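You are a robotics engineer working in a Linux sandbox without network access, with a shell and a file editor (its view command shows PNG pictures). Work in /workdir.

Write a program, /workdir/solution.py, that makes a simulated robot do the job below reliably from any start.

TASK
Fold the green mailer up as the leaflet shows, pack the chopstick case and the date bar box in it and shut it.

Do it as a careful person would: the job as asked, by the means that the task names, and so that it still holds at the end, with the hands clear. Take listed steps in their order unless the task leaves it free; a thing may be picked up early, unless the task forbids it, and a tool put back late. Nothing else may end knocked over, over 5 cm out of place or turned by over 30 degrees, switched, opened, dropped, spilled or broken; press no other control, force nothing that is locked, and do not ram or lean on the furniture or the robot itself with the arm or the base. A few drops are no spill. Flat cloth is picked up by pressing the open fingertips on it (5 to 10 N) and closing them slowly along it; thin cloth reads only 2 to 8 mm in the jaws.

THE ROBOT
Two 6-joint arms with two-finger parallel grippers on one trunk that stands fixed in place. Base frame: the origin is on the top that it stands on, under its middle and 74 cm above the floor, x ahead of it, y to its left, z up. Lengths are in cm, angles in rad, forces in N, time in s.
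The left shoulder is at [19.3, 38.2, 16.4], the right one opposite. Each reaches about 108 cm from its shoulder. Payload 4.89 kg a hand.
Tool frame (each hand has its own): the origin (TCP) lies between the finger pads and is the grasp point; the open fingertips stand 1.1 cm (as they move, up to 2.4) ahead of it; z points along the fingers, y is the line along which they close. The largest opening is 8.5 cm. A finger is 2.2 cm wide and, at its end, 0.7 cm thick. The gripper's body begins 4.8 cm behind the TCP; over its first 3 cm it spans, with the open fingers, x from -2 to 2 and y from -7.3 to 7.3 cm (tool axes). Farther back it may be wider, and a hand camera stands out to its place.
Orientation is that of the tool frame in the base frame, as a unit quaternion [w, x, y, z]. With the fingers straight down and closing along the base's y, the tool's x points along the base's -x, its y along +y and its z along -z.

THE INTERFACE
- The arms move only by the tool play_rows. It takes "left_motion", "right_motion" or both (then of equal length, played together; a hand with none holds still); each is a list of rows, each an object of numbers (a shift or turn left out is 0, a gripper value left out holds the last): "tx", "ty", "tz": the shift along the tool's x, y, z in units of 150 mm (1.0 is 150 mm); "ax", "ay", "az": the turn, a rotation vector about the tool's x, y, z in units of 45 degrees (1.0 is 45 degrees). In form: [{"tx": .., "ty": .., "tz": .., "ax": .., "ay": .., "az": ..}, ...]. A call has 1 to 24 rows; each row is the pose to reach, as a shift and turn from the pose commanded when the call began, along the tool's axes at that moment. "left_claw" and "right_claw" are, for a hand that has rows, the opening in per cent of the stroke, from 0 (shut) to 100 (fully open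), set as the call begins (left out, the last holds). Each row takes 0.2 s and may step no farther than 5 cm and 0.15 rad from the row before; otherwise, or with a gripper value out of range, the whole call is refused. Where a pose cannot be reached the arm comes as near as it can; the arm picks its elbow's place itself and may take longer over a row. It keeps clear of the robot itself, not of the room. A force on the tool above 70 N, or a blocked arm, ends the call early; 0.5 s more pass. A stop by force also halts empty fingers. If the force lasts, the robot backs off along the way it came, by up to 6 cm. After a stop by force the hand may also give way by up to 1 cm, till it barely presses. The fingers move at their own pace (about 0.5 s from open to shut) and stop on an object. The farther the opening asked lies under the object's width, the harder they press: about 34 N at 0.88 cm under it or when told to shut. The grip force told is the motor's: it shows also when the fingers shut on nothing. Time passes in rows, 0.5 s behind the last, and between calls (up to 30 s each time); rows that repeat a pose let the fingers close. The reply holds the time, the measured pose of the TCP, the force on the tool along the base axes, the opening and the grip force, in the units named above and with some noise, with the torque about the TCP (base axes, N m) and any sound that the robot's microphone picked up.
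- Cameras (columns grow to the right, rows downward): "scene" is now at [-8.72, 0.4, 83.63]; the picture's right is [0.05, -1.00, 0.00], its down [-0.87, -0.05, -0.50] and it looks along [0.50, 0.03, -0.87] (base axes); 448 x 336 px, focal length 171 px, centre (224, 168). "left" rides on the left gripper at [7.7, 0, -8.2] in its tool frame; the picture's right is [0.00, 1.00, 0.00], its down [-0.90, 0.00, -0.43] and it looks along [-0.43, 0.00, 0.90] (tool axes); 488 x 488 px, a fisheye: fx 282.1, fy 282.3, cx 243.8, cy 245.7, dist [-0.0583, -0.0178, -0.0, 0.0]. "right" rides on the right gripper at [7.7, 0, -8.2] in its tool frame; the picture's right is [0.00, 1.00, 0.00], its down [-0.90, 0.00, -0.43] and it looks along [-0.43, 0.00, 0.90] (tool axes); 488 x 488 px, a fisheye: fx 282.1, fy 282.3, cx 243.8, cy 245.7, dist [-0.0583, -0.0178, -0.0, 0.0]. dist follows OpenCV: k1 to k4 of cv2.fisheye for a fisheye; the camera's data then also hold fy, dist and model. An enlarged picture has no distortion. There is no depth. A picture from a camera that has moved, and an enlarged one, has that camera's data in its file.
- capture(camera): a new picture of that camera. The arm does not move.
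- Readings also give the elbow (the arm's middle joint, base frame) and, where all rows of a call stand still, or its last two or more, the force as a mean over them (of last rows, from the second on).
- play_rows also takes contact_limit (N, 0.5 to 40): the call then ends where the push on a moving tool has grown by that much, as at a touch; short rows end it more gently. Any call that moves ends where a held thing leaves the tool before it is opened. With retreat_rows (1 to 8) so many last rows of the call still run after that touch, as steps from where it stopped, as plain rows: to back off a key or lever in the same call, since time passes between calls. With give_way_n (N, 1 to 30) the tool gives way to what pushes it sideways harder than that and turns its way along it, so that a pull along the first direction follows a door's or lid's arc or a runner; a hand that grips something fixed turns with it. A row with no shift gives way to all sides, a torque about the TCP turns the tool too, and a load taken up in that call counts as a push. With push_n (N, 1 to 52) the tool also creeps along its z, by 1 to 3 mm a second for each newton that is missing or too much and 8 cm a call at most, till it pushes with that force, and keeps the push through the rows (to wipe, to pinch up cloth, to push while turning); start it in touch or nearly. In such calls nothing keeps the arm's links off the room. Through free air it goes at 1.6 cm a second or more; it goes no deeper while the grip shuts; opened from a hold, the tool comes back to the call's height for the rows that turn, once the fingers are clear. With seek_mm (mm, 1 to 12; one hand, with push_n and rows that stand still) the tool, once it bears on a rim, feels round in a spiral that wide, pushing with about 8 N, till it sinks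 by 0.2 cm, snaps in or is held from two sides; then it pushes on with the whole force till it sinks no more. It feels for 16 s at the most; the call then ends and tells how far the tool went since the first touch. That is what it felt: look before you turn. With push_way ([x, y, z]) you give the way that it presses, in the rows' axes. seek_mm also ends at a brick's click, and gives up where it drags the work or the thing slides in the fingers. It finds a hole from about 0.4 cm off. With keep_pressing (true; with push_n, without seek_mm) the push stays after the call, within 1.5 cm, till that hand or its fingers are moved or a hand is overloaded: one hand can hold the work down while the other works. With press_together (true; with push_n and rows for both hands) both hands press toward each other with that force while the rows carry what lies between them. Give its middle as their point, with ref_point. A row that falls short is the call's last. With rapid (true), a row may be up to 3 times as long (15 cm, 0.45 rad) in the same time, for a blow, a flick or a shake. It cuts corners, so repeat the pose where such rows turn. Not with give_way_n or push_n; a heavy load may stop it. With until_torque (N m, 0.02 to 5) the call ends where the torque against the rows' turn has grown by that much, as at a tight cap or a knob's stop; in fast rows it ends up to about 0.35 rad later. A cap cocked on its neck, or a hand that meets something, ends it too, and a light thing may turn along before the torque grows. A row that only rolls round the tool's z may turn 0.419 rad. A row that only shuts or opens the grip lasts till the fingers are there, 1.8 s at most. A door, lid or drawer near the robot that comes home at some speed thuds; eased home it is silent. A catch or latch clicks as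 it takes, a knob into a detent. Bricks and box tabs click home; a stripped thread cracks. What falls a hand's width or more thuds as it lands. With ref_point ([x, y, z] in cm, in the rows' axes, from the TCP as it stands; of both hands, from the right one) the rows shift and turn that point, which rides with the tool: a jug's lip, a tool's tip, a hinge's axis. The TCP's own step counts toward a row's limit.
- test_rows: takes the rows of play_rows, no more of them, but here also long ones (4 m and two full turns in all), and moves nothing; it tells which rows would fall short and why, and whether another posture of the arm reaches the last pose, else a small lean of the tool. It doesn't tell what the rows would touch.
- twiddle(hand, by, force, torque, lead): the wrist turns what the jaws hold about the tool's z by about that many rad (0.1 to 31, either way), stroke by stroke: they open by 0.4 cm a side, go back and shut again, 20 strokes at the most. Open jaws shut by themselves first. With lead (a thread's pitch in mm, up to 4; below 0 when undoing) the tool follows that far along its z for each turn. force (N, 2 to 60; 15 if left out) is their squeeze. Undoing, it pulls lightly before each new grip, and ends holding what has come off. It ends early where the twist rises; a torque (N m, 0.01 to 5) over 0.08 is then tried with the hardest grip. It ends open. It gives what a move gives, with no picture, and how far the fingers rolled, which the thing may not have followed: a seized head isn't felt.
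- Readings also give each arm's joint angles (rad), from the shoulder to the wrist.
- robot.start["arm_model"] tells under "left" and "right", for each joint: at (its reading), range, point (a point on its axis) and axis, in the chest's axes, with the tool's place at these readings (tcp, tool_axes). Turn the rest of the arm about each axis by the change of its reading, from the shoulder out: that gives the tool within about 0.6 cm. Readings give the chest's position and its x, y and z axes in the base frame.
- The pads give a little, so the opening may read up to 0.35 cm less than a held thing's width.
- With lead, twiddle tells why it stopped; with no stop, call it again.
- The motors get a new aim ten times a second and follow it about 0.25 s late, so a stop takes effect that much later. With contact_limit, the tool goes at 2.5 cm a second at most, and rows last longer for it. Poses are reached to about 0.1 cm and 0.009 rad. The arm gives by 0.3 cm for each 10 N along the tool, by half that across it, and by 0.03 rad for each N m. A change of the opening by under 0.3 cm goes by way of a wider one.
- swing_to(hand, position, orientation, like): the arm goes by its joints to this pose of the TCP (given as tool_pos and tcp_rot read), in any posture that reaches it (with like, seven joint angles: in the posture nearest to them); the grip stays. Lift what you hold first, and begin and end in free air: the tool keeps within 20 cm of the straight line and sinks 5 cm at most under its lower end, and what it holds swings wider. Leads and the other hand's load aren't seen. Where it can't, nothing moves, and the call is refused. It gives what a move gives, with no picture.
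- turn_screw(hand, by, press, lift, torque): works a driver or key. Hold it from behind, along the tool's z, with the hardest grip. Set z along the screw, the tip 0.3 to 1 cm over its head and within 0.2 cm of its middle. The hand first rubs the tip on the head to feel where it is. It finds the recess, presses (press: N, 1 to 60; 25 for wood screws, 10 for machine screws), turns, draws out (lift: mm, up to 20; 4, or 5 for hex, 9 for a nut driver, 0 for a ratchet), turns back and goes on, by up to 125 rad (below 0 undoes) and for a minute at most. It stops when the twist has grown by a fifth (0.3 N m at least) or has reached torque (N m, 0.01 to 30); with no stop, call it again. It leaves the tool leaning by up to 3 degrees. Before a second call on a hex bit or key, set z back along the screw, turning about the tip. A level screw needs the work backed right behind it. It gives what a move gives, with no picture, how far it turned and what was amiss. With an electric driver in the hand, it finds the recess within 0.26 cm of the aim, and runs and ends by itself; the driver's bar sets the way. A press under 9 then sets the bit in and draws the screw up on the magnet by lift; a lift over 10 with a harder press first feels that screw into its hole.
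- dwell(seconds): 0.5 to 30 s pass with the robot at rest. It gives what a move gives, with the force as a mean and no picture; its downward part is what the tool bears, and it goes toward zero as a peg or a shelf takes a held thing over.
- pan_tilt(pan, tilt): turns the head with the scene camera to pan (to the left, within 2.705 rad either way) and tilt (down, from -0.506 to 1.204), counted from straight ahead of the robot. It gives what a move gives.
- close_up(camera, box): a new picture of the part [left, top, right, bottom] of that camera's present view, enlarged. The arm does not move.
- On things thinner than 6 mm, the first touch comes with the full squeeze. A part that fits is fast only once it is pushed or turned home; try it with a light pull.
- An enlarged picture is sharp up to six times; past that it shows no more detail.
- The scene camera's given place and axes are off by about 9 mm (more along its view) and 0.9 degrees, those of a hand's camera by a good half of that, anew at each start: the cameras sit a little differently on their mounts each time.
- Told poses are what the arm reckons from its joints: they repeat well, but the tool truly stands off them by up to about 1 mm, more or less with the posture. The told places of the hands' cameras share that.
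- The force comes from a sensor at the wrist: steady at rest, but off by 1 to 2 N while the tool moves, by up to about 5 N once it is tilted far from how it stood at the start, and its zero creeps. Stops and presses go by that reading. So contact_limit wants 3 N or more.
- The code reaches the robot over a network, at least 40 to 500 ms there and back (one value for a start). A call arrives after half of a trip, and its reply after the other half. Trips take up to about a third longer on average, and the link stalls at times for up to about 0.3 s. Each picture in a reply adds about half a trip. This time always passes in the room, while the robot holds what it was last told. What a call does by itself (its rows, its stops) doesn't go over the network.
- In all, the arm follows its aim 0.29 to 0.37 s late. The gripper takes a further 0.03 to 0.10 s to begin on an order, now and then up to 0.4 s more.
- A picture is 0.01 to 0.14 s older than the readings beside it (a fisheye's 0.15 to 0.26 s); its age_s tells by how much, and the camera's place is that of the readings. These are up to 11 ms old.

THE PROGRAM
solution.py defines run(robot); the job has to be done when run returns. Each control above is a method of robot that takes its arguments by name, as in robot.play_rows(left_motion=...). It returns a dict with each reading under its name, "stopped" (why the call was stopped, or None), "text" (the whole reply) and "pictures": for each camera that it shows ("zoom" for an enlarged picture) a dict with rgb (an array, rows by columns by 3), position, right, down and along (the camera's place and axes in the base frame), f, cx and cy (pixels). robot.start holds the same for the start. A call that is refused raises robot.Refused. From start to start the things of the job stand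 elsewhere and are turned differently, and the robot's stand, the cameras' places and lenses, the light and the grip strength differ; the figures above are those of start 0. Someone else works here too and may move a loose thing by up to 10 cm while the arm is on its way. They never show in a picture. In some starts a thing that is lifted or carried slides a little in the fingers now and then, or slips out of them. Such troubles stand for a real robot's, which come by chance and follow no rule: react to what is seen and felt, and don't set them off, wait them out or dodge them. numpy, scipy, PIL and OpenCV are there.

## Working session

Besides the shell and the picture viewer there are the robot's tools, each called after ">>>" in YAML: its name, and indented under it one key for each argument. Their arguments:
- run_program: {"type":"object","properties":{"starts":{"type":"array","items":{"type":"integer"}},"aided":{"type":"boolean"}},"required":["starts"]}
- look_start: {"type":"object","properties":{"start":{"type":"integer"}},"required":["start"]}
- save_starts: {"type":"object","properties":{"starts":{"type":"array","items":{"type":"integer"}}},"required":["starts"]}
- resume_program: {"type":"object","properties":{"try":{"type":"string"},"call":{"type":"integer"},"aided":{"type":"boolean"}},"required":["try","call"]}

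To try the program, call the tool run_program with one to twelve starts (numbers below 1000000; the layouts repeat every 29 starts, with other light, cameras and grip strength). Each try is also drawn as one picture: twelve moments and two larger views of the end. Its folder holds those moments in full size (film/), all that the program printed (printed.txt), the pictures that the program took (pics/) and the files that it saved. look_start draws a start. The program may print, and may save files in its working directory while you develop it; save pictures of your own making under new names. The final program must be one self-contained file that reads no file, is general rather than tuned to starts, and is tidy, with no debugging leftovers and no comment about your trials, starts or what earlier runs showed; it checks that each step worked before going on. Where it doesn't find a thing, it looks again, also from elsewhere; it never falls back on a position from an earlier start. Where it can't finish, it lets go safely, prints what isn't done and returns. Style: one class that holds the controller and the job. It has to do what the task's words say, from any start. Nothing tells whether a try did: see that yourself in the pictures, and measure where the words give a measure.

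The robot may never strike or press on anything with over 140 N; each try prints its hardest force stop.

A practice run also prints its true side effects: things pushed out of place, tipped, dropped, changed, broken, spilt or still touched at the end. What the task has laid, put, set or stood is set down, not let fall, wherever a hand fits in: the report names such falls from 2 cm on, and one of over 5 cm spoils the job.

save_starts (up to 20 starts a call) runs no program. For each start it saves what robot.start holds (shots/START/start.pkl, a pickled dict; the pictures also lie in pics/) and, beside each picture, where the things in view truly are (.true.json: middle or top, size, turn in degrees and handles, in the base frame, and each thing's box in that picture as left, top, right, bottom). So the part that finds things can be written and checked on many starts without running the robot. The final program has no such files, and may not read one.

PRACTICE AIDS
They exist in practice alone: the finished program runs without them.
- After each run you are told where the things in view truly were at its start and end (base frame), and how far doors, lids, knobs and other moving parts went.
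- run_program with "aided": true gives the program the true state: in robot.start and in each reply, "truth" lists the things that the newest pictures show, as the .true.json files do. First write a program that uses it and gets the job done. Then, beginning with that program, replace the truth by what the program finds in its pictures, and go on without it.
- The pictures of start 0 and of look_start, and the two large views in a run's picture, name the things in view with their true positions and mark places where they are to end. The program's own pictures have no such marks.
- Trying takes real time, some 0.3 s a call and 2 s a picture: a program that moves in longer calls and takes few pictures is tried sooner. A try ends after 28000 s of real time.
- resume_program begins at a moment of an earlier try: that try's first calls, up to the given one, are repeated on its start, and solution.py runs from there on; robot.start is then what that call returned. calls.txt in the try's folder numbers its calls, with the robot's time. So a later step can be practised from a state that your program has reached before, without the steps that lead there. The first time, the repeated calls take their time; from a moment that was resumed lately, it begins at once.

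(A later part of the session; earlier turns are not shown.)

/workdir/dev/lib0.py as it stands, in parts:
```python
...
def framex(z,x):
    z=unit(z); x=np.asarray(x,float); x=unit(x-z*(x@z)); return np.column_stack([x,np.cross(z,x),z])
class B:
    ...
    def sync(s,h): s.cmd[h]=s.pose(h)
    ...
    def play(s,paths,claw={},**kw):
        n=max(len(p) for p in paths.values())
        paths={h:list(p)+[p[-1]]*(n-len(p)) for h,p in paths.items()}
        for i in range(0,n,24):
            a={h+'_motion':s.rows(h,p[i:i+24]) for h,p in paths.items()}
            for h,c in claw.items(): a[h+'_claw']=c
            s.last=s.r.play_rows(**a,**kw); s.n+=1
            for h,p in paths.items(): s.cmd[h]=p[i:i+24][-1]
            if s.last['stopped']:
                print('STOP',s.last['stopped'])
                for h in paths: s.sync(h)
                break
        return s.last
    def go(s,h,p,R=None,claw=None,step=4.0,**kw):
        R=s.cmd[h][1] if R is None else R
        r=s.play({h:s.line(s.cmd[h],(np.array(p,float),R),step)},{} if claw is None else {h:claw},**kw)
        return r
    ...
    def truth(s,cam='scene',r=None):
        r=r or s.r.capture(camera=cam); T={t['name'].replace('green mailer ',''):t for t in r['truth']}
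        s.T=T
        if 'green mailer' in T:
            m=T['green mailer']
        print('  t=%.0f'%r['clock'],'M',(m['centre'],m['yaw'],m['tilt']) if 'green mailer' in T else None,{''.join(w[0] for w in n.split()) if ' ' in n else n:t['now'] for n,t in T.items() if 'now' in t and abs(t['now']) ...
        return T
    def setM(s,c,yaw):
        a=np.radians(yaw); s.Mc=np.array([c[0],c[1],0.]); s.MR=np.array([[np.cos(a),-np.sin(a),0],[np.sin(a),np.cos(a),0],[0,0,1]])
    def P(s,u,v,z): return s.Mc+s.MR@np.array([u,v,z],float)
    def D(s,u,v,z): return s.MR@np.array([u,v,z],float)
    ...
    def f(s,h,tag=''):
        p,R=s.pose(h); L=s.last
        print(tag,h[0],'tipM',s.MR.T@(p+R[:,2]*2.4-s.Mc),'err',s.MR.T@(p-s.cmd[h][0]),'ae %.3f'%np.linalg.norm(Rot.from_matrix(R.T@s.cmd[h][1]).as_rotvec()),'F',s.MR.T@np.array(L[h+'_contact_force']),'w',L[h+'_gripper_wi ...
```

>>> run_program:
  starts: [0]
  aided: true

```text
start 0: the program crashed; ended at 13 s after 6 calls; force stops 0; side effects: parcel is still touched; picture: runs/006_start0/film.png
truly, at the start (base frame, cm): green mailer middle [25.3, 2.1, 0.2], turned 79.0 degrees; chopstick case middle [20.5, -36.6, 1.0], turned 145.0 degrees; green mailer inside top [24.9, 2.2, 0.3], turned 79.0 degrees; date bar box middle [19.1, 33.5, 1.0], turned 45.0 degrees; green mailer left front ear middle [32.4, -12.4, 0.2], turned to -0.0 degrees (shut 90.0, open 0.0); green mailer front wall middle [34.9, 0.3, 0.2], turned to 0.0 degrees (shut 90.0, open 0.0)
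truly, at the end (base frame, cm): green mailer middle [26.6, 1.9, 0.2], turned 79.0 degrees; chopstick case middle [20.5, -36.6, 1.0], turned 145.0 degrees; green mailer inside top [26.2, 2.0, 0.3], turned 79.0 degrees; date bar box middle [19.1, 33.5, 1.0], turned 45.0 degrees; green mailer right outer wall middle [29.3, 15.3, 0.2], turned to 0.0 degrees (shut 90.0, open 0.0); green mailer right front ear middle [38.6, 12.6, 0.2], turned to 0.0 degrees (shut 90.0, open 0.0); green mailer front wall middle [36.2, 0.0, 0.2], turned to 0.1 degrees (shut 90.0, open 0.0); green mailer right wall top middle [30.0, 18.9, 0.2], turned to -0.0 degrees (shut 90.0, open 0.0); green mailer right back ear middle [19.7, 16.4, 0.2], turned to 0.0 degrees (shut 90.0, open 0.0); green mailer back wall middle [17.1, 3.8, 0.2], turned to -0.0 degrees (shut 90.0, open 0.0); green mailer right inner wall middle [30.7, 22.5, 0.2], turned to -0.0 degrees (shut 90.0, open 0.0); green mailer left outer wall middle [23.9, -11.6, 0.2], turned to 0.0 degrees (shut 90.0, open 0.0); green mailer left front ear middle [33.5, -12.6, 0.2], turned to 0.0 degrees (shut 90.0, open 0.0); green mailer right lid wing middle [9.9, 17.2, 0.2], turned to 0.0 degrees (shut 90.0, open 0.0); green mailer lid middle [7.7, 5.7, 0.2], turned to 0.0 degrees (shut 90.0, open 0.0); green mailer left back ear middle [14.7, -8.9, 0.2], turned to 0.0 degrees (shut 90.0, open 0.0)
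truly, parts that move: green mailer left front ear turns from 90 (shut) to 0 (open) degrees: -0 at the start, -0 to -0 on the way, 0 at the end; green mailer front wall turns from 90 (shut) to 0 (open) degrees: 0 at the start, 0 to 0.1 on the way, 0.1 at the end; green mailer right outer wall turns from 90 (shut) to 0 (open) degrees: 0 at the start, 0 to 0 on the way, 0 at the end; green mailer right wall top turns from 90 (shut) to 0 (open) degrees: 0 at the start, 0 to 0 on the way, -0 at the end; green mailer back wall turns from 90 (shut) to 0 (open) degrees: -0 at the start, -0 to -0 on the way, -0 at the end; green mailer right back ear turns from 90 (shut) to 0 (open) degrees: 0 at the start, 0 to 0 on the way, 0 at the end; green mailer right front ear turns from 90 (shut) to 0 (open) degrees: -0 at the start, -0 to -0 on the way, 0 at the end; green mailer right inner wall turns from 90 (shut) to 0 (open) degrees: 0 at the start, 0 to 0 on the way, -0 at the end
: [0.03, 0.08, 0.0]
left_gripper_width: 0.0
left_grip_force: 24.1
left_joint angles: [0.688, 0.105, 0.0, 2.412, 2.517, 1.576, -1.072]
left_elbow: [9.01, 38.7, 58.71]
right_tool_pos: [59.52, -25.31, 25.6]
right_tcp_rot: [0.0, 0.0, 1.0, 0.0]
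right_contact_force: [0.0, -0.1, 0.2]
right_ft_torque: [0.0, -0.01, 0.01]
right_gripper_width: 8.53
right_grip_force: 0.0
right_joint angles: [0.061, 0.147, 0.0, 1.646, 1.792, 1.571, 0.061]
right_elbow: [12.2, -40.88, 58.4]
left joints allow a turn about the tool's z of: [1.92, -4.014]
chest position: [0.02, 0.01, 16.41]
chest axes: [[1.0, 0.0, 0.0], [0.0, 1.0, 0.0], [0.0, 0.0, 1.0]]
head pan, tilt: [0.054, 1.051]
stopped in row 9 (left hand): the force on the tool changed by as much as was asked; the commanded pose now lies on the row's line, as far along as the tool got
 l tipM [ 6.   -0.01  0.27] err [ 0.    0.   -0.01] ae 0.000 F [0.92 0.49 6.7 ] w 0.0
clock: 10.0
left_tool_pos: [26.44, 7.98, 2.67]
left_tcp_rot: [0.0, 0.771, 0.637, 0.003]
left_contact_force: [-0.3, 1.0, 6.7]
left_mean force: [-0.46, 0.88, 6.58]
left_ft_torque: [0.03, 0.13, 0.01]
left_gripper_width: 0.0
left_grip_force: 23.8
left_joint angles: [0.688, 0.105, 0.0, 2.412, 2.517, 1.576, -1.072]
left_elbow: [9.0, 38.59, 58.68]
right_tool_pos: [59.52, -25.31, 25.6]
right_tcp_rot: [0.0, 0.0, 1.0, 0.0]
right_contact_force: [0.1, 0.1, 0.2]
right_mean force: [0.07, 0.09, 0.3]
right_ft_torque: [-0.04, 0.0, -0.01]
right_gripper_width: 8.53
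right_grip_force: 0.1
right_joint angles: [0.061, 0.147, 0.0, 1.646, 1.792, 1.571, 0.061]
right_elbow: [12.2, -40.88, 58.4]
left joints allow a turn about the tool's z of: [1.92, -4.014]
chest position: [0.02, 0.01, 16.41]
chest axes: [[1.0, 0.0, 0.0001], [0.0, 1.0, 0.0], [-0.0001, 0.0, 1.0]]
head pan, tilt: [0.054, 1.051]
 l tipM [ 6.57 -2.97  0.3 ] err [ 0.01 -0.03  0.03] ae 0.004 F [0.32 2.   6.5 ] w 0.0
Traceback (most recent call last):
  File "solution.py", line 74, in run
    b.truth()
    ~~~~~~~^^
  File "solution.py", line 54, in truth
    print('  t=%.0f'%r['clock'],'M',(m['centre'],m['yaw'],m['tilt']) if 'green mailer' in T else None,{''.join(w[0] for w in n.split()) if ' ' in n else n:t['now'] for n,t in T.items() if 'now' in t and abs(t['now'])>0.4})
                     ~^^^^^^^^^
KeyError: 'clock'
```

```bash
cd /workdir; D=$(ls -d runs/*/ | tail -1); grep -v '^right_\|^chest\|^head\|elbow' $D/printed.txt | cut -c1-300; cat $D/calls.txt
```

```text
 l tipM [5.98 0.02 1.61] err [-0.04  0.03  0.01] ae 0.007 F [0.37 0.17 0.6 ] w 0.0
STOP stopped in row 9 (left hand): the force on the tool changed by as much as was asked; the commanded pose now lies on the row's line, as far along as the tool got
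 l tipM [ 6.   -0.01  0.28] err [0. 0. 0.] ae 0.000 F [-0.16 -0.74  1.  ] w 0.0
clock: 8.3
left_tool_pos: [26.44, 7.98, 2.68]
left_tcp_rot: [0.0, 0.771, 0.637, 0.003]
left_contact_force: [0.7, -0.3, 1.0]
left_ft_torque: [0.03, 0.08, 0.0]
left_gripper_width: 0.0
left_grip_force: 24.1
left_joint angles: [0.688, 0.105, 0.0, 2.412, 2.517, 1.576, -1.072]
left joints allow a turn about the tool's z of: [1.92, -4.014]
stopped in row 9 (left hand): the force on the tool changed by as much as was asked; the commanded pose now lies on the row's line, as far along as the tool got
 l tipM [ 6.   -0.01  0.27] err [ 0.    0.   -0.01] ae 0.000 F [0.92 0.49 6.7 ] w 0.0
clock: 10.0
left_tool_pos: [26.44, 7.98, 2.67]
left_tcp_rot: [0.0, 0.771, 0.637, 0.003]
left_contact_force: [-0.3, 1.0, 6.7]
left_mean force: [-0.46, 0.88, 6.58]
left_ft_torque: [0.03, 0.13, 0.01]
left_gripper_width: 0.0
left_grip_force: 23.8
left_joint angles: [0.688, 0.105, 0.0, 2.412, 2.517, 1.576, -1.072]
left joints allow a turn about the tool's z of: [1.92, -4.014]
 l tipM [ 6.57 -2.97  0.3 ] err [ 0.01 -0.03  0.03] ae 0.004 F [0.32 2.   6.5 ] w 0.0
Traceback (most recent call last):
  File "solution.py", line 74, in run
    b.truth()
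    ~~~~~~~^^
  File "solution.py", line 54, in truth
    print('  t=%.0f'%r['clock'],'M',(m['centre'],m['yaw'],m['tilt']) if 'green mailer' in T else None,{''.join(w[0] for w in n.split()) if ' ' in n else n:t['now'] for n,t in T.items() if 'now' in t and abs(t['now'])>0.4})
                     ~^^^^^^^^^
KeyError: 'clock'
1 4.0 s play_rows
2 5.9 s play_rows
3 8.3 s play_rows
4 10.0 s play_rows
5 12.3 s play_rows
6 12.4 s capture
```

```bash
cd /workdir; python3 - <<'E'
s=open('dev/lib0.py').read()
s=s.replace("r['clock'],'M'","s.last['clock'],'M'")
s=s.replace("def q2R","_log=open('log.txt','w')\nimport builtins\ndef print(*a): builtins.print(*a,file=_log,flush=True)\ndef q2R")
s=s.replace("print('STOP',s.last['stopped'])","print('STOP',s.last['stopped'][:90])")
open('dev/lib0.py','w').write(s)
E
cat > dev/last.sh <<'E'
cd /workdir; D=$(ls -d runs/*/ | tail -1); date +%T; echo $D; f=$(find $D -name log.txt); cut -c1-${1:-220} $f; tail -1 $D/calls.txt
E
cat dev/lib0.py - > solution.py <<'E'
def run(robot):
    b=B(robot); b.setM([25.3,2.1],79)
    RL=framex([0,0,-1],b.D(1,0,0))
    RR=framex([0,0,-1],b.D(0,-1,0))
    b.go('left',b.P(6,0,25),RL,claw=0)
    b.go('left',b.P(6,0,3.2),RL)
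    r=b.go('left',b.P(6,0,2),RL,contact_limit=4,step=0.2); b.f('left')
    r=b.play({'left':[b.cmd['left']]*5},push_n=15,keep_pressing=True); b.f('left'); b.sync('left')
    b.go('right',b.P(-5,-15,25),RR,claw=0)
    b.go('right',b.P(-5,-15,3),RR)
    b.go('right',b.P(-5,-15,2),RR,contact_limit=3,step=0.2); b.f('right')
    z=b.cmd['right'][0][2]+0.05
    b.go('right',b.P(-5,-15,z),RR); b.f('right')
    b.go('right',b.P(-5,-13.5,z),RR,contact_limit=3,step=0.1); b.f('right')
    v0=(b.MR.T@(b.cmd['right'][0]-b.Mc))[1]
    b.truth('right')
    L=-6.4-(v0+1.1)-0.04
    for a in [0,3,6,10,15,20,30,40,50]:
        t=np.radians(a)
        b.go('right',b.P(-5,-6.4-L*np.cos(t)-1.1,z+L*np.sin(t)),RR,step=0.3); b.f('right',a); b.f('left')
        if a in (10,20,50): b.truth('right')
E
```

```text
(no output)
```

>>> run_program:
  starts: [0]
  aided: true

```text
start 0: the program ran to its end; ended at 33 s after 22 calls; force stops 0; side effects: parcel is still touched; picture: runs/007_start0/film.png
truly, at the start (base frame, cm): green mailer middle [25.3, 2.1, 0.2], turned 79.0 degrees; chopstick case middle [20.5, -36.6, 1.0], turned 145.0 degrees; green mailer inside top [24.9, 2.2, 0.3], turned 79.0 degrees; date bar box middle [19.1, 33.5, 1.0], turned 45.0 degrees; green mailer left front ear middle [32.4, -12.4, 0.2], turned to -0.0 degrees (shut 90.0, open 0.0); green mailer front wall middle [34.9, 0.3, 0.2], turned to 0.0 degrees (shut 90.0, open 0.0)
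truly, at the end (base frame, cm): green mailer middle [25.3, 2.1, 0.2], turned 79.0 degrees; chopstick case middle [20.5, -36.6, 1.0], turned 145.0 degrees; green mailer inside top [24.9, 2.1, 0.3], turned 79.0 degrees; date bar box middle [19.1, 33.5, 1.0], turned 45.0 degrees; green mailer right outer wall middle [27.9, 15.5, 0.2], turned to 0.0 degrees (shut 90.0, open 0.0); green mailer front wall middle [34.9, 0.2, 0.2], turned to 0.5 degrees (shut 90.0, open 0.0); green mailer left front ear middle [32.4, -12.4, 0.2], turned to -0.0 degrees (shut 90.0, open 0.0); green mailer right wall top middle [28.6, 19.1, 0.2], turned to -0.0 degrees (shut 90.0, open 0.0); green mailer back wall middle [15.7, 3.9, 0.2], turned to 0.0 degrees (shut 90.0, open 0.0); green mailer right back ear middle [18.3, 16.5, 0.2], turned to 0.0 degrees (shut 90.0, open 0.0); green mailer right front ear middle [37.2, 12.9, 0.2], turned to 0.0 degrees (shut 90.0, open 0.0); green mailer right inner wall middle [29.3, 22.7, 0.2], turned to -0.0 degrees (shut 90.0, open 0.0); green mailer left outer wall middle [22.8, -11.4, 0.2], turned to 0.0 degrees (shut 90.0, open 0.0); green mailer left wall top middle [22.1, -15.0, 0.2], turned to -0.0 degrees (shut 90.0, open 0.0); green mailer right lid wing middle [8.4, 17.2, 0.2], turned to 0.0 degrees (shut 90.0, open 0.0); green mailer lid middle [6.3, 5.7, 0.2], turned to -0.0 degrees (shut 90.0, open 0.0)
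truly, parts that move: green mailer left front ear turns from 90 (shut) to 0 (open) degrees: -0 at the start, -0 to -0 on the way, -0 at the end; green mailer front wall turns from 90 (shut) to 0 (open) degrees: 0 at the start, 0 to 4.3 on the way, 0.5 at the end; green mailer right outer wall turns from 90 (shut) to 0 (open) degrees: 0 at the start, 0 to 0 on the way, 0 at the end; green mailer right wall top turns from 90 (shut) to 0 (open) degrees: 0 at the start, 0 to 0 on the way, -0 at the end; green mailer back wall turns from 90 (shut) to 0 (open) degrees: -0 at the start, -0 to -0 on the way, 0 at the end; green mailer right back ear turns from 90 (shut) to 0 (open) degrees: 0 at the start, 0 to 0 on the way, 0 at the end; green mailer right front ear turns from 90 (shut) to 0 (open) degrees: -0 at the start, -0 to -0 on the way, 0 at the end; green mailer right inner wall turns from 90 (shut) to 0 (open) degrees: 0 at the start, 0 to 0 on the way, -0 at the end
```

```bash
bash /workdir/dev/last.sh
```

```text
12:09:20
runs/007_start0/
STOP stopped in row 5 (left hand): the force on the tool changed by as much as was asked; the c
 l tipM [ 6.02 -0.    0.28] err [0. 0. 0.] ae 0.000 F [-0.36 -0.78  1.1 ] w 0.0
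 l tipM [ 6.02 -0.    0.25] err [ 0.    0.   -0.03] ae 0.000 F [ 2.05  2.54 14.7 ] w 0.0
STOP stopped in row 5 (right hand): the force on the tool changed by as much as was asked; the 
 r tipM [ -4.97 -15.02  -0.01] err [0. 0. 0.] ae 0.000 F [ 0.31 -0.55  0.4 ] w 0.0
 r tipM [ -4.97 -15.01  -0.01] err [ 0.03 -0.   -0.05] ae 0.004 F [ 0.16 -0.28  0.1 ] w 0.0
STOP stopped in row 10 (right hand): the force on the tool changed by as much as was asked; the
 r tipM [ -5.02 -14.27   0.03] err [0. 0. 0.] ae 0.000 F [ 0.05 -0.8   0.5 ] w 0.0
  t=22 M ([25.3, 2.1, 0.2], 79.0, 0) {}
0 r tipM [ -5.01 -14.27   0.03] err [-0.03 -0.06 -0.01] ae 0.008 F [-0.2  -0.55  0.  ] w 0.0
 l tipM [ 6.01 -0.02  0.25] err [-0.01 -0.02  0.  ] ae 0.000 F [ 1.94  2.62 14.7 ] w 0.0
3 r tipM [ -5.01 -14.25   0.3 ] err [-0.02 -0.05 -0.09] ae 0.007 F [ 0.47 -2.96 -0.9 ] w 0.0
 l tipM [ 6.   -0.02  0.25] err [-0.02 -0.01  0.  ] ae 0.000 F [ 2.25  2.07 14.7 ] w 0.0
6 r tipM [ -4.95 -14.21   0.68] err [ 0.03 -0.04 -0.06] ae 0.007 F [ 0.47 -2.96  0.1 ] w 0.0
 l tipM [ 6.   -0.02  0.25] err [-0.02 -0.01  0.  ] ae 0.000 F [ 1.7   2.78 14.7 ] w 0.0
10 r tipM [ -4.99 -14.07   1.18] err [-0.    0.03 -0.03] ae 0.008 F [ 0.47  0.19 -0.3 ] w 0.0
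 l tipM [ 6.   -0.02  0.25] err [-0.02 -0.01  0.  ] ae 0.000 F [ 1.92  2.72 14.4 ] w 0.0
  t=26 M ([25.3, 2.1, 0.2], 79.0, 0) {'fw': 0.5}
15 r tipM [ -5.02 -13.99   1.79] err [-0.03 -0.02  0.01] ae 0.008 F [-0.24 -0.35 -0.5 ] w 0.0
 l tipM [ 6.   -0.02  0.25] err [-0.02 -0.01  0.  ] ae 0.000 F [ 2.09  2.34 14.4 ] w 0.0
20 r tipM [ -4.97 -13.78   2.33] err [ 0.02  0.02 -0.01] ae 0.008 F [ 0.43 -0.12 -0.4 ] w 0.0
 l tipM [ 6.   -0.03  0.25] err [-0.02 -0.02  0.  ] ae 0.000 F [ 2.11  2.24 14.5 ] w 0.0
  t=28 M ([25.3, 2.1, 0.2], 79.0, 0) {'fw': 0.5}
30 r tipM [ -5.02 -13.3    3.39] err [-0.03  0.   -0.01] ae 0.008 F [-0.04 -0.31 -0.5 ] w 0.0
 l tipM [ 6.   -0.03  0.25] err [-0.02 -0.02  0.  ] ae 0.000 F [ 1.52  2.13 14.7 ] w 0.0
40 r tipM [ -4.96 -12.62   4.34] err [ 0.03  0.01 -0.02] ae 0.008 F [-0.16 -0.23 -0.4 ] w 0.0
 l tipM [ 5.99 -0.03  0.25] err [-0.03 -0.03  0.  ] ae 0.000 F [ 1.87  1.89 14.4 ] w 0.0
50 r tipM [ -5.02 -11.85   5.21] err [-0.03 -0.05  0.02] ae 0.008 F [ 0.39  0.08 -0.2 ] w 0.0
 l tipM [ 5.99 -0.03  0.25] err [-0.03 -0.03  0.  ] ae 0.000 F [ 1.7   1.76 14.6 ] w 0.0
  t=33 M ([25.3, 2.1, 0.2], 79.0, 0) {'fw': 0.5}
22 33.1 s capture
```

```bash
cd /workdir; cat runs/007_start0/calls.txt | head -11 | tr '\n' ';'; cat dev/lib0.py - > solution.py <<'E'
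def run(robot):
    b=B(robot); b.setM([25.3,2.1],79)
    RR=framex([0,0,-1],b.D(0,-1,0))
    p=b.MR.T@(b.cmd['right'][0]-b.Mc); z=p[2]; v0=p[1]
    b.f('right')
    def arc(angs,L,dz=0): return [(b.P(-5,-6.4-L*np.cos(np.radians(a))-1.1,z+dz+L*np.sin(np.radians(a))),RR) for a in angs]
    L=-6.4-(v0+1.1)-0.15
    b.play({'right':arc([0,0,0.5,1,2,3,4,6,8,10,12],L)}); b.f('right'); b.f('left')
    T=b.truth('right')
    b.play({'right':arc([14,16,18,20,24,28,32,36,40],L)}); b.f('right'); b.f('left')
    T=b.truth('right')
    for top in (40,65,90,110):
        # push to the angle with the tip's corner at radius 5 and let go
        pts=[]
        if top==40:
            b.play({'right':arc([40]*2,L+2.5)}); T=b.truth('right'); continue
        a0=T['front wall']['now']
        if a0<10: break
        angs=np.linspace(a0-3,top,12)
        Ls=4.5
        def pt(a,L):
            t=np.radians(a); zt=0.15+L*np.sin(t)-0.15*np.cos(t); v=-6.4-L*np.cos(t)-0.15*np.sin(t)-1.1
            return (b.P(-5,v,zt+2.4),RR)
        if a0>=88: break
        # a vertical finger meets the wall's top edge
        def pe(a):
            t=np.radians(a); return (b.P(-5,-6.4-6.7*np.cos(t)-0.15-1.1,6.7*np.sin(t)-1.0+2.4),RR)
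        b.go('right',pe(a0)[0]+b.D(0,-1,0))
        b.play({'right':[pe(a) for a in angs]}); b.f('right',top); b.truth('right')
        b.go('right',pe(max(top-60,15))[0]+b.D(0,-1,0),step=1); T=b.truth('right')
        robot.dwell(seconds=3); T=b.truth('right')
E
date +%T
```

```text
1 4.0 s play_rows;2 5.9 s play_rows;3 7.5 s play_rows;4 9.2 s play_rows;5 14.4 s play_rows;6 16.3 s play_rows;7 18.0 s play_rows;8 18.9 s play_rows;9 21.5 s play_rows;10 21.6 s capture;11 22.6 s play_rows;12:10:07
```

>>> resume_program:
  try: "runs/007_start0"
  call: 9
  aided: true

```text
start 0: the program ran to its end; ended at 29 s after 6 calls; force stops 0; side effects: parcel is still touched; picture: runs/008_start0/film.png
truly, at the start (base frame, cm): green mailer middle [25.3, 2.1, 0.2], turned 79.0 degrees; chopstick case middle [20.5, -36.6, 1.0], turned 145.0 degrees; green mailer inside top [24.9, 2.2, 0.3], turned 79.0 degrees; date bar box middle [19.1, 33.5, 1.0], turned 45.0 degrees; green mailer left front ear middle [32.4, -12.4, 0.2], turned to -0.0 degrees (shut 90.0, open 0.0); green mailer front wall middle [34.9, 0.3, 0.2], turned to 0.0 degrees (shut 90.0, open 0.0)
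truly, at the end (base frame, cm): green mailer middle [25.3, 2.1, 0.2], turned 79.0 degrees; chopstick case middle [20.5, -36.6, 1.0], turned 145.0 degrees; green mailer inside top [24.9, 2.1, 0.3], turned 79.0 degrees; date bar box middle [19.1, 33.5, 1.0], turned 45.0 degrees; green mailer right outer wall middle [27.9, 15.5, 0.2], turned to 0.0 degrees (shut 90.0, open 0.0); green mailer front wall middle [34.8, 0.2, 0.2], turned to 0.3 degrees (shut 90.0, open 0.0); green mailer right wall top middle [28.6, 19.1, 0.2], turned to -0.0 degrees (shut 90.0, open 0.0); green mailer back wall middle [15.7, 3.9, 0.2], turned to 0.0 degrees (shut 90.0, open 0.0); green mailer right back ear middle [18.3, 16.5, 0.2], turned to 0.0 degrees (shut 90.0, open 0.0); green mailer right front ear middle [37.2, 12.8, 0.2], turned to 0.0 degrees (shut 90.0, open 0.0); green mailer left front ear middle [32.3, -12.4, 0.2], turned to -0.0 degrees (shut 90.0, open 0.0); green mailer right inner wall middle [29.3, 22.7, 0.2], turned to -0.0 degrees (shut 90.0, open 0.0); green mailer left outer wall middle [22.6, -11.4, 0.2], turned to 0.0 degrees (shut 90.0, open 0.0); green mailer right lid wing middle [8.5, 17.3, 0.2], turned to 0.0 degrees (shut 90.0, open 0.0); green mailer lid middle [6.3, 5.8, 0.2], turned to -0.0 degrees (shut 90.0, open 0.0); green mailer left wall top middle [21.9, -15.0, 0.2], turned to -0.0 degrees (shut 90.0, open 0.0)
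truly, parts that move: green mailer left front ear turns from 90 (shut) to 0 (open) degrees: -0 at the start, -0 to -0 on the way, -0 at the end; green mailer front wall turns from 90 (shut) to 0 (open) degrees: 0 at the start, 0 to 0.3 on the way, 0.3 at the end; green mailer right outer wall turns from 90 (shut) to 0 (open) degrees: 0 at the start, 0 to 0 on the way, 0 at the end; green mailer right wall top turns from 90 (shut) to 0 (open) degrees: 0 at the start, 0 to 0 on the way, -0 at the end; green mailer back wall turns from 90 (shut) to 0 (open) degrees: -0 at the start, -0 to -0 on the way, 0 at the end; green mailer right back ear turns from 90 (shut) to 0 (open) degrees: 0 at the start, 0 to 0 on the way, 0 at the end; green mailer right front ear turns from 90 (shut) to 0 (open) degrees: -0 at the start, -0 to -0 on the way, 0 at the end; green mailer right inner wall turns from 90 (shut) to 0 (open) degrees: 0 at the start, 0 to 0 on the way, -0 at the end
```

```bash
bash /workdir/dev/last.sh
```

```text
12:12:04
runs/008_start0/
 r tipM [ -5.01 -14.26   0.03] err [0. 0. 0.] ae 0.000 F [ 0.05 -0.8   0.5 ] w 0.0
 r tipM [ -5.01 -13.96   1.39] err [-0.03 -0.02 -0.01] ae 0.008 F [ 0.77  0.25 -0.3 ] w 0.0
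 l tipM [ 6.01 -0.    0.27] err [-0.01  0.02  0.  ] ae 0.002 F [ 1.68  2.87 14.8 ] w 0.0
  t=24 M ([25.3, 2.1, 0.2], 79.0, 0) {}
 r tipM [ -4.99 -12.53   4.32] err [0.   0.01 0.05] ae 0.008 F [ 0.17 -0.37 -0.1 ] w 0.0
 l tipM [ 6.01 -0.    0.27] err [-0.01  0.02  0.  ] ae 0.002 F [ 1.9   3.32 14.4 ] w 0.0
  t=27 M ([25.3, 2.1, 0.2], 79.0, 0) {}
  t=28 M ([25.3, 2.1, 0.2], 79.0, 0) {}
15 28.4 s capture
```

```bash
cd /workdir; cat dev/lib0.py - > solution.py <<'E'
def run(robot):
    b=B(robot); b.setM([25.3,2.1],79)
    RL=framex([0,0,-1],b.D(0,1,0)); RL=framex([0,0,-1],b.D(1,0,0))
    RR=framex([0,0,-1],b.D(0,-1,0))
    U=3
    b.go('left',b.P(U,4,25),RL,claw=0)
    b.go('left',b.P(U,4,3.0),RL)
    r=b.go('left',b.P(U,4,2),RL,contact_limit=4,step=0.2); b.f('left')
    r=b.play({'left':[b.cmd['left']]*5},push_n=30,keep_pressing=True); b.f('left'); b.sync('left')
    b.go('right',b.P(U,-11,25),RR,claw=0)
    b.go('right',b.P(U,-11,3),RR); b.f('right','free')
    b.go('right',b.P(U,-11,2.7-0.3),RR); b.f('right','press')
    for v in (-11.2,-11.5,-12.3):
        b.go('right',b.P(U,v,2.7-0.3),RR,step=0.3); b.f('right','drag')
    b.go('right',b.P(U,-15,4),RR)
    b.go('right',b.P(U,-15,2.4-0.3),RR); b.f('right','press table')
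    for v in (-15.2,-15.5,-16.3):
        b.go('right',b.P(U,v,2.4-0.3),RR,step=0.3); b.f('right','drag')
    b.go('right',b.P(U,-15,3),RR)
    z=2.42
    def arc(angs,L,dz=0): return [(b.P(U,-6.4-L*np.cos(np.radians(a))-1.1,z+dz+L*np.sin(np.radians(a))),RR) for a in angs]
    for inter in (0.12,0.25,0.4):
        b.go('right',b.P(U,-15,z),RR)
        b.go('right',b.P(U,-13.5,z),RR,contact_limit=3,step=0.1); b.f('right')
        v0=(b.MR.T@(b.cmd['right'][0]-b.Mc))[1]
        L=-6.4-(v0+1.1)-inter
        b.play({'right':arc([0],L)}); b.f('right',inter)
        b.play({'right':arc([1,2,3,4],L)}); b.f('right'); T=b.truth('right')
        b.play({'right':arc([6,8,10,12],L)}); b.f('right'); T=b.truth('right')
        if T['front wall']['now']>5: break
    b.play({'right':arc([14,16,18,20,24,28,32,36,40],L)}); b.f('right'); b.f('left')
    T=b.truth('right')
    if T['front wall']['now']<10: return
    def pe(a):
        t=np.radians(a); return (b.P(U,-6.4-6.7*np.cos(t)-0.15-1.1,6.7*np.sin(t)-1.0+2.4),RR)
    b.play({'right':arc([40]*2,L+2.5)}); T=b.truth('right')
    for top in (65,90,110):
        a0=T['front wall']['now']
        if a0<10: break
        b.go('right',pe(a0)[0]+b.D(0,-1,0))
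        b.play({'right':[pe(a) for a in np.linspace(a0-3,top,12)]}); b.f('right',top); b.truth('right')
        b.go('right',pe(max(top-60,15))[0]+b.D(0,-1,0),step=1); T=b.truth('right')
        robot.dwell(seconds=3); T=b.truth('right')
E
```

```text
(no output)
```

>>> run_program:
  starts: [0]
  aided: true

```text
start 0: the program ran to its end; ended at 45 s after 32 calls; force stops 0; side effects: parcel is still touched; picture: runs/009_start0/film.png
truly, at the start (base frame, cm): green mailer middle [25.3, 2.1, 0.2], turned 79.0 degrees; chopstick case middle [20.5, -36.6, 1.0], turned 145.0 degrees; green mailer inside top [24.9, 2.2, 0.3], turned 79.0 degrees; date bar box middle [19.1, 33.5, 1.0], turned 45.0 degrees; green mailer left front ear middle [32.4, -12.4, 0.2], turned to -0.0 degrees (shut 90.0, open 0.0); green mailer front wall middle [34.9, 0.3, 0.2], turned to 0.0 degrees (shut 90.0, open 0.0)
truly, at the end (base frame, cm): green mailer middle [25.4, 2.0, 0.2], turned 79.0 degrees; chopstick case middle [20.5, -36.6, 1.0], turned 145.0 degrees; date bar box middle [19.1, 33.5, 1.0], turned 45.0 degrees; green mailer back wall middle [15.8, 3.8, 0.2], turned to 0.0 degrees (shut 90.0, open 0.0); green mailer front wall middle [34.9, 0.2, 0.2], turned to 0.0 degrees (shut 90.0, open 0.0); green mailer right back ear middle [18.3, 16.5, 0.2], turned to 0.0 degrees (shut 90.0, open 0.0); green mailer right outer wall middle [27.9, 15.5, 0.2], turned to 0.0 degrees (shut 90.0, open 0.0); green mailer right front ear middle [37.2, 12.9, 0.2], turned to 0.0 degrees (shut 90.0, open 0.0); green mailer right wall top middle [28.6, 19.1, 0.2], turned to -0.0 degrees (shut 90.0, open 0.0); green mailer lid middle [6.4, 5.6, 0.2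], turned to -0.0 degrees (shut 90.0, open 0.0); green mailer left back ear middle [13.5, -8.8, 0.2], turned to 0.0 degrees (shut 90.0, open 0.0); green mailer left front ear middle [32.4, -12.4, 0.2], turned to 0.0 degrees (shut 90.0, open 0.0); green mailer left outer wall middle [22.8, -11.4, 0.2], turned to 0.0 degrees (shut 90.0, open 0.0); green mailer right lid wing middle [8.5, 17.2, 0.2], turned to 0.0 degrees (shut 90.0, open 0.0); green mailer right inner wall middle [29.3, 22.7, 0.2], turned to -0.0 degrees (shut 90.0, open 0.0); green mailer left wall top middle [22.1, -15.1, 0.2], turned to -0.0 degrees (shut 90.0, open 0.0)
truly, parts that move: green mailer left front ear turns from 90 (shut) to 0 (open) degrees: -0 at the start, -0 to -0 on the way, 0 at the end; green mailer front wall turns from 90 (shut) to 0 (open) degrees: 0 at the start, 0 to 11.7 on the way, 0 at the end; green mailer back wall turns from 90 (shut) to 0 (open) degrees: -0 at the start, -0 to -0 on the way, 0 at the end; green mailer right back ear turns from 90 (shut) to 0 (open) degrees: 0 at the start, 0 to 0 on the way, 0 at the end; green mailer right outer wall turns from 90 (shut) to 0 (open) degrees: 0 at the start, 0 to 0 on the way, 0 at the end; green mailer right wall top turns from 90 (shut) to 0 (open) degrees: 0 at the start, 0 to 0 on the way, -0 at the end; green mailer lid turns from 90 (shut) to 0 (open) degrees: -0 at the start, -0 to -0 on the way, -0 at the end; green mailer right front ear turns from 90 (shut) to 0 (open) degrees: -0 at the start, -0 to -0 on the way, 0 at the end
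```

```bash
bash /workdir/dev/last.sh
```

```text
12:15:36
runs/009_start0/
STOP stopped in row 4 (left hand): the force on the tool changed by as much as was asked; the c
 l tipM [3.02 4.02 0.3 ] err [0. 0. 0.] ae 0.000 F [-0.14 -0.33  1.3 ] w 0.0
 l tipM [3.02 4.02 0.25] err [ 0.    0.   -0.05] ae 0.000 F [ 4.76  5.41 29.7 ] w 0.0
free r tipM [  2.95 -10.95   0.63] err [-0.04  0.04  0.03] ae 0.005 F [-0.45 -0.29  1.  ] w 0.0
press r tipM [  2.98 -11.02   0.28] err [-0.01 -0.01  0.28] ae 0.004 F [-1.3  -0.15  5.7 ] w 0.0
drag r tipM [  3.04 -11.13   0.26] err [0.05 0.07 0.26] ae 0.004 F [-1.17  3.95  8.1 ] w 0.0
drag r tipM [  3.03 -11.36   0.3 ] err [0.03 0.14 0.3 ] ae 0.002 F [-0.37  4.    7.6 ] w 0.0
drag r tipM [  3.07 -12.22   0.28] err [0.08 0.07 0.28] ae 0.004 F [-1.05  4.38  8.3 ] w 0.0
press table r tipM [  3.   -15.01  -0.03] err [-0.   -0.01  0.27] ae 0.003 F [-1.23  1.09  6.7 ] w 0.0
drag r tipM [  3.07 -15.1   -0.03] err [0.08 0.1  0.27] ae 0.003 F [-2.11  4.58  8.8 ] w 0.0
drag r tipM [  3.05 -15.37  -0.03] err [0.05 0.12 0.27] ae 0.004 F [0.09 5.82 8.5 ] w 0.0
drag r tipM [  3.02 -16.17  -0.01] err [0.02 0.12 0.29] ae 0.006 F [-0.16  6.08 10.1 ] w 0.0
STOP stopped in row 11 (right hand): the force on the tool changed by as much as was asked; the
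 r tipM [  3.   -14.26   0.07] err [0. 0. 0.] ae 0.000 F [ 0.02 -0.61  0.2 ] w 0.0
0.12 r tipM [  2.99 -14.27   0.04] err [-0.   -0.12  0.02] ae 0.004 F [ 0.51 -3.16  0.7 ] w 0.0
 r tipM [  2.99 -14.21   0.44] err [-0.   -0.09 -0.04] ae 0.004 F [ 0.61 -2.63 -1.3 ] w 0.0
  t=32 M ([25.4, 2.0, 0.2], 79.0, 0) {'fw': 3.1}
 r tipM [  2.97 -13.99   1.39] err [-0.03  0.   -0.01] ae 0.003 F [0.04 0.31 0.2 ] w 0.0
  t=34 M ([25.4, 2.0, 0.2], 79.0, 0) {}
STOP stopped in row 11 (right hand): the force on the tool changed by as much as was asked; the
 r tipM [  3.02 -14.26   0.01] err [0. 0. 0.] ae 0.000 F [ 0.27 -0.35  0.  ] w 0.0
0.25 r tipM [  3.02 -14.25   0.04] err [ 0.   -0.23  0.02] ae 0.012 F [ 0.89 -5.12  0.  ] w 0.0
 r tipM [  3.   -14.25   0.47] err [-0.02 -0.24 -0.  ] ae 0.012 F [ 1.5  -6.13 -1.  ] w 0.0
  t=40 M ([25.4, 2.0, 0.2], 79.0, 0) {'fw': 4.2}
 r tipM [  3.   -14.13   1.35] err [-0.01 -0.25 -0.02] ae 0.012 F [-0.77 -7.59 -2.  ] w 0.0
  t=42 M ([25.4, 2.0, 0.2], 79.0, 0) {'fw': 11.7}
 r tipM [  2.95 -12.44   4.18] err [-0.06  0.04 -0.02] ae 0.008 F [ 0.45 -0.22  0.1 ] w 0.0
 l tipM [2.97 3.97 0.25] err [-0.04 -0.05  0.  ] ae 0.004 F [ 2.48  5.07 28.8 ] w 0.0
  t=45 M ([25.4, 2.0, 0.2], 79.0, 0) {}
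32 44.7 s capture
```

```bash
cd /workdir; cat dev/lib0.py - > solution.py <<'E'
def run(robot):
    b=B(robot); b.setM([25.3,2.1],79)
    RL=framex([0,0,-1],b.D(1,0,0))
    RR=framex([0,0,-1],b.D(0,-1,0))
    U=3
    b.go('left',b.P(U,5,25),RL,claw=0)
    b.go('left',b.P(U,5,3.0),RL)
    r=b.go('left',b.P(U,5,2),RL,contact_limit=4,step=0.2)
    r=b.play({'left':[b.cmd['left']]*5},push_n=35,keep_pressing=True); b.f('left'); b.sync('left')
    b.go('right',b.P(U,-15,25),RR,claw=0)
    b.go('right',b.P(U,-15,3),RR)
    z=2.4
    def arc(angs,L,dz=0): return [(b.P(U,-6.4-L*np.cos(np.radians(a))-1.1,z+dz+L*np.sin(np.radians(a))),RR) for a in angs]
    b.go('right',b.P(U,-15,z),RR)
    b.go('right',b.P(U,-13.5,z),RR,contact_limit=3,step=0.1); b.f('right')
    v0=(b.MR.T@(b.cmd['right'][0]-b.Mc))[1]
    L=-6.4-(v0+1.1)-0.55
    def ang(): 
        T=b.truth('right'); return T['front wall']['now'] if 'front wall' in T else -1
    b.play({'right':arc([0],L)}); b.f('right')
    a0=0
    for a in (5,10,15,22,30,40,50):
        b.play({'right':arc(np.linspace(a0,a,5)[1:],L)}); b.f('right',a); a0=a
        if a in (10,22,50): ang()
    b.play({'right':arc([50]*2,L+2.5)}); a0=ang()
    robot.dwell(seconds=4); a0=ang()
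    if a0<8: return
    def pe(a,d=1.0):
        t=np.radians(a)
        if a<=90: return (b.P(U,-6.4-6.7*np.cos(t)-0.15-1.1,max(6.7*np.sin(t)-d,0.1)+2.4),RR)
        return (b.P(U,-6.4-5.7*np.cos(t)-0.15*np.sin(t)-1.1,0.15+5.7*np.sin(t)-0.15*np.cos(t)+2.4),RR)
    b.go('right',pe(a0)[0]+b.D(0,-1,4))
    for top in (70,90,110,130):
        b.go('right',pe(a0)[0]+b.D(0,-1,0))
        b.play({'right':[pe(a) for a in np.linspace(a0-3,top,12)]}); b.f('right',top); ang()
        b.play({'right':[pe(a) for a in np.linspace(top,max(top-60,15),8)]}); a0=ang()
        if top in (90,130): robot.dwell(seconds=10); a0=ang()
E
```

```text
(no output)
```

>>> run_program:
  starts: [0]
  aided: true

```text
start 0: the program ran to its end; ended at 87 s after 48 calls; force stops 0; side effects: parcel is still touched; parcel front is still touched; picture: runs/010_start0/film.png
truly, at the start (base frame, cm): green mailer middle [25.3, 2.1, 0.2], turned 79.0 degrees; chopstick case middle [20.5, -36.6, 1.0], turned 145.0 degrees; green mailer inside top [24.9, 2.2, 0.3], turned 79.0 degrees; date bar box middle [19.1, 33.5, 1.0], turned 45.0 degrees; green mailer left front ear middle [32.4, -12.4, 0.2], turned to -0.0 degrees (shut 90.0, open 0.0); green mailer front wall middle [34.9, 0.3, 0.2], turned to 0.0 degrees (shut 90.0, open 0.0)
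truly, at the end (base frame, cm): green mailer middle [25.4, 2.0, 0.2], turned 79.0 degrees; chopstick case middle [20.5, -36.6, 1.0], turned 145.0 degrees; date bar box middle [19.1, 33.5, 1.0], turned 45.0 degrees; green mailer front wall middle [32.8, 0.6, 3.3], turned to 70.9 degrees (shut 90.0, open 0.0); green mailer back wall middle [15.8, 3.8, 0.2], turned to 0.1 degrees (shut 90.0, open 0.0); green mailer right front ear middle [35.1, 13.2, 3.2], turned to -0.0 degrees (shut 90.0, open 0.0); green mailer right back ear middle [18.3, 16.4, 0.2], turned to 0.1 degrees (shut 90.0, open 0.0); green mailer right outer wall middle [27.9, 15.4, 0.2], turned to 0.1 degrees (shut 90.0, open 0.0); green mailer lid middle [6.4, 5.6, 0.2], turned to -0.1 degrees (shut 90.0, open 0.0); green mailer right wall top middle [28.6, 19.1, 0.2], turned to -0.0 degrees (shut 90.0, open 0.0); green mailer left front ear middle [30.3, -12.1, 3.2], turned to -0.0 degrees (shut 90.0, open 0.0); green mailer left back ear middle [13.6, -8.9, 0.2], turned to 0.0 degrees (shut 90.0, open 0.0); green mailer right lid wing middle [8.5, 17.1, 0.2], turned to -0.0 degrees (shut 90.0, open 0.0); green mailer left outer wall middle [22.8, -11.5, 0.2], turned to 0.0 degrees (shut 90.0, open 0.0); green mailer right inner wall middle [29.3, 22.6, 0.2], turned to -0.0 degrees (shut 90.0, open 0.0); green mailer left lid wing middle [4.1, -5.9, 0.2], turned to -0.0 degrees (shut 90.0, open 0.0)
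truly, parts that move: green mailer left front ear turns from 90 (shut) to 0 (open) degrees: -0 at the start, -0 to -0 on the way, -0 at the end; green mailer front wall turns from 90 (shut) to 0 (open) degrees: 0 at the start, 0 to 129.8 on the way, 70.9 at the end; green mailer back wall turns from 90 (shut) to 0 (open) degrees: -0 at the start, -0 to 0.1 on the way, 0.1 at the end; green mailer right back ear turns from 90 (shut) to 0 (open) degrees: 0 at the start, 0 to 0.1 on the way, 0.1 at the end; green mailer right outer wall turns from 90 (shut) to 0 (open) degrees: 0 at the start, 0 to 0.1 on the way, 0.1 at the end; green mailer lid turns from 90 (shut) to 0 (open) degrees: -0 at the start, -0.1 to -0 on the way, -0.1 at the end; green mailer right wall top turns from 90 (shut) to 0 (open) degrees: 0 at the start, 0 to 0 on the way, -0 at the end; green mailer left back ear turns from 90 (shut) to 0 (open) degrees: 0 at the start, 0 to 0 on the way, 0 at the end
```

```bash
bash /workdir/dev/last.sh
```

```text
12:20:40
runs/010_start0/
STOP stopped in row 4 (left hand): the force on the tool changed by as much as was asked; the c
 l tipM [3.04 5.03 0.25] err [-0.01 -0.   -0.05] ae 0.000 F [ 5.86  7.05 36.1 ] w 0.0
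STOP stopped in row 12 (right hand): the force on the tool changed by as much as was asked; the
 r tipM [  3.   -14.24   0.05] err [0. 0. 0.] ae 0.000 F [ 0.15 -0.79  0.2 ] w 0.0
 r tipM [  3.   -14.24   0.06] err [ 0.   -0.51  0.06] ae 0.016 F [ -2.92 -14.32   0.8 ] w 0.0
5 r tipM [  3.01 -14.21   0.54] err [ 0.01 -0.5   0.  ] ae 0.018 F [ -1.8  -14.31  -0.3 ] w 0.0
10 r tipM [  2.99 -14.11   1.11] err [-0.01 -0.47  0.03] ae 0.018 F [  0.36 -12.87  -0.9 ] w 0.0
  t=24 M ([25.3, 2.0, 0.2], 79.0, 0) {'fw': 9.2}
15 r tipM [  3.01 -14.02   1.63] err [ 0.01 -0.49  0.03] ae 0.019 F [ -1.76 -13.99  -1.1 ] w 0.0
22 r tipM [  3.01 -13.8    2.35] err [ 0.01 -0.51  0.03] ae 0.020 F [ -2.17 -16.11   0.5 ] w 0.0
  t=27 M ([25.3, 2.0, 0.2], 79.0, 0) {'fw': 20.3}
30 r tipM [  3.02 -13.41   3.24] err [ 0.03 -0.51  0.14] ae 0.019 F [ -2.79 -15.01   2.7 ] w 0.0
40 r tipM [  3.02 -12.8    4.2 ] err [ 0.02 -0.52  0.22] ae 0.016 F [ -3.48 -13.     4.4 ] w 0.0
50 r tipM [  3.01 -11.96   5.07] err [ 0.01 -0.45  0.33] ae 0.014 F [ -4.04 -11.69   7.3 ] w 0.0
  t=32 M ([25.3, 2.0, 0.2], 79.0, 0) {'fw': 48.6}
  t=33 M ([25.3, 2.0, 0.2], 79.0, 0) {'fw': 19.8}
  t=33 M ([25.3, 2.0, 0.2], 79.0, 0) {'fw': 19.8}
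70 r tipM [  3.05 -10.12   5.38] err [ 0.04 -0.16  0.08] ae 0.006 F [-0.44 -5.08  1.6 ] w 0.0
  t=43 M ([25.3, 2.0, 0.2], 79.0, 0) {'fw': 68.5}
  t=45 M ([25.4, 2.0, 0.2], 79.0, 0) {'fw': 32.7}
90 r tipM [ 3.04 -7.69  5.71] err [ 0.04 -0.03  0.01] ae 0.004 F [-0.8  -3.21  1.  ] w 0.0
  t=50 M ([25.4, 2.0, 0.2], 79.0, 0) {'fw': 90.1}
  t=52 M ([25.4, 2.0, 0.2], 79.0, 0) {'fw': 44.3}
  t=52 M ([25.4, 2.0, 0.2], 79.0, 0) {'fw': 44.3}
110 r tipM [ 3.03 -5.8   5.55] err [ 0.03 -0.1  -0.01] ae 0.004 F [-0.55 -3.47  0.5 ] w 0.0
  t=67 M ([25.4, 2.0, 0.2], 79.0, 0) {'fw': 109.7}
  t=69 M ([25.4, 2.0, 0.2], 79.0, 0) {'fw': 55.0}
130 r tipM [ 3.04 -4.03  4.62] err [ 0.04 -0.07  0.01] ae 0.003 F [-1.06 -2.96  2.2 ] w 0.0
  t=74 M ([25.4, 2.0, 0.2], 79.0, 0) {'fw': 129.8}
  t=76 M ([25.4, 2.0, 0.2], 79.0, 0) {'fw': 70.9}
  t=76 M ([25.4, 2.0, 0.2], 79.0, 0) {'fw': 70.9}
48 86.8 s capture
```

```bash
cd /workdir; cat dev/lib0.py - > solution.py <<'E'
def run(robot):
    b=B(robot); b.setM([25.4,2.0],79)
    RR=framex([0,0,-1],b.D(0,-1,0))
    def ang(): 
        T=b.truth('right'); return T['front wall']['now'] if 'front wall' in T else -1
    U=3
    def pe(a,d=1.0):
        t=np.radians(a)
        if a<=90: return (b.P(U,-6.4-6.7*np.cos(t)-0.15-1.1,max(6.7*np.sin(t)-d,0.1)+2.4),RR)
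        return (b.P(U,-6.4-5.7*np.cos(t)-0.15*np.sin(t)-1.1,0.15+5.7*np.sin(t)-0.15*np.cos(t)+2.4),RR)
    b.play({'right':[pe(a) for a in np.linspace(70,45,5)]}); a0=ang()
    U=-5
    b.go('right',*pe(45))
    b.go('left',b.P(3,5,6)); b.sync('left'); b.go('left',b.P(9.0,5,4)); b.go('left',b.P(9.0,5,2.1)); b.f('left')
    for top,hold in ((130,0),(130,15),(150,0),(165,0),(178,0),(178,10)):
        b.play({'right':[pe(a) for a in np.linspace(a0-8,top,14)]}); b.f('right',(top,hold)); ang()
        if hold: b.last=robot.dwell(seconds=hold); b.f('right')
        b.play({'right':[pe(a) for a in np.linspace(top,50,12)]}); a0=ang()
        if top==178: 
            pass
E
```

```text
(no output)
```

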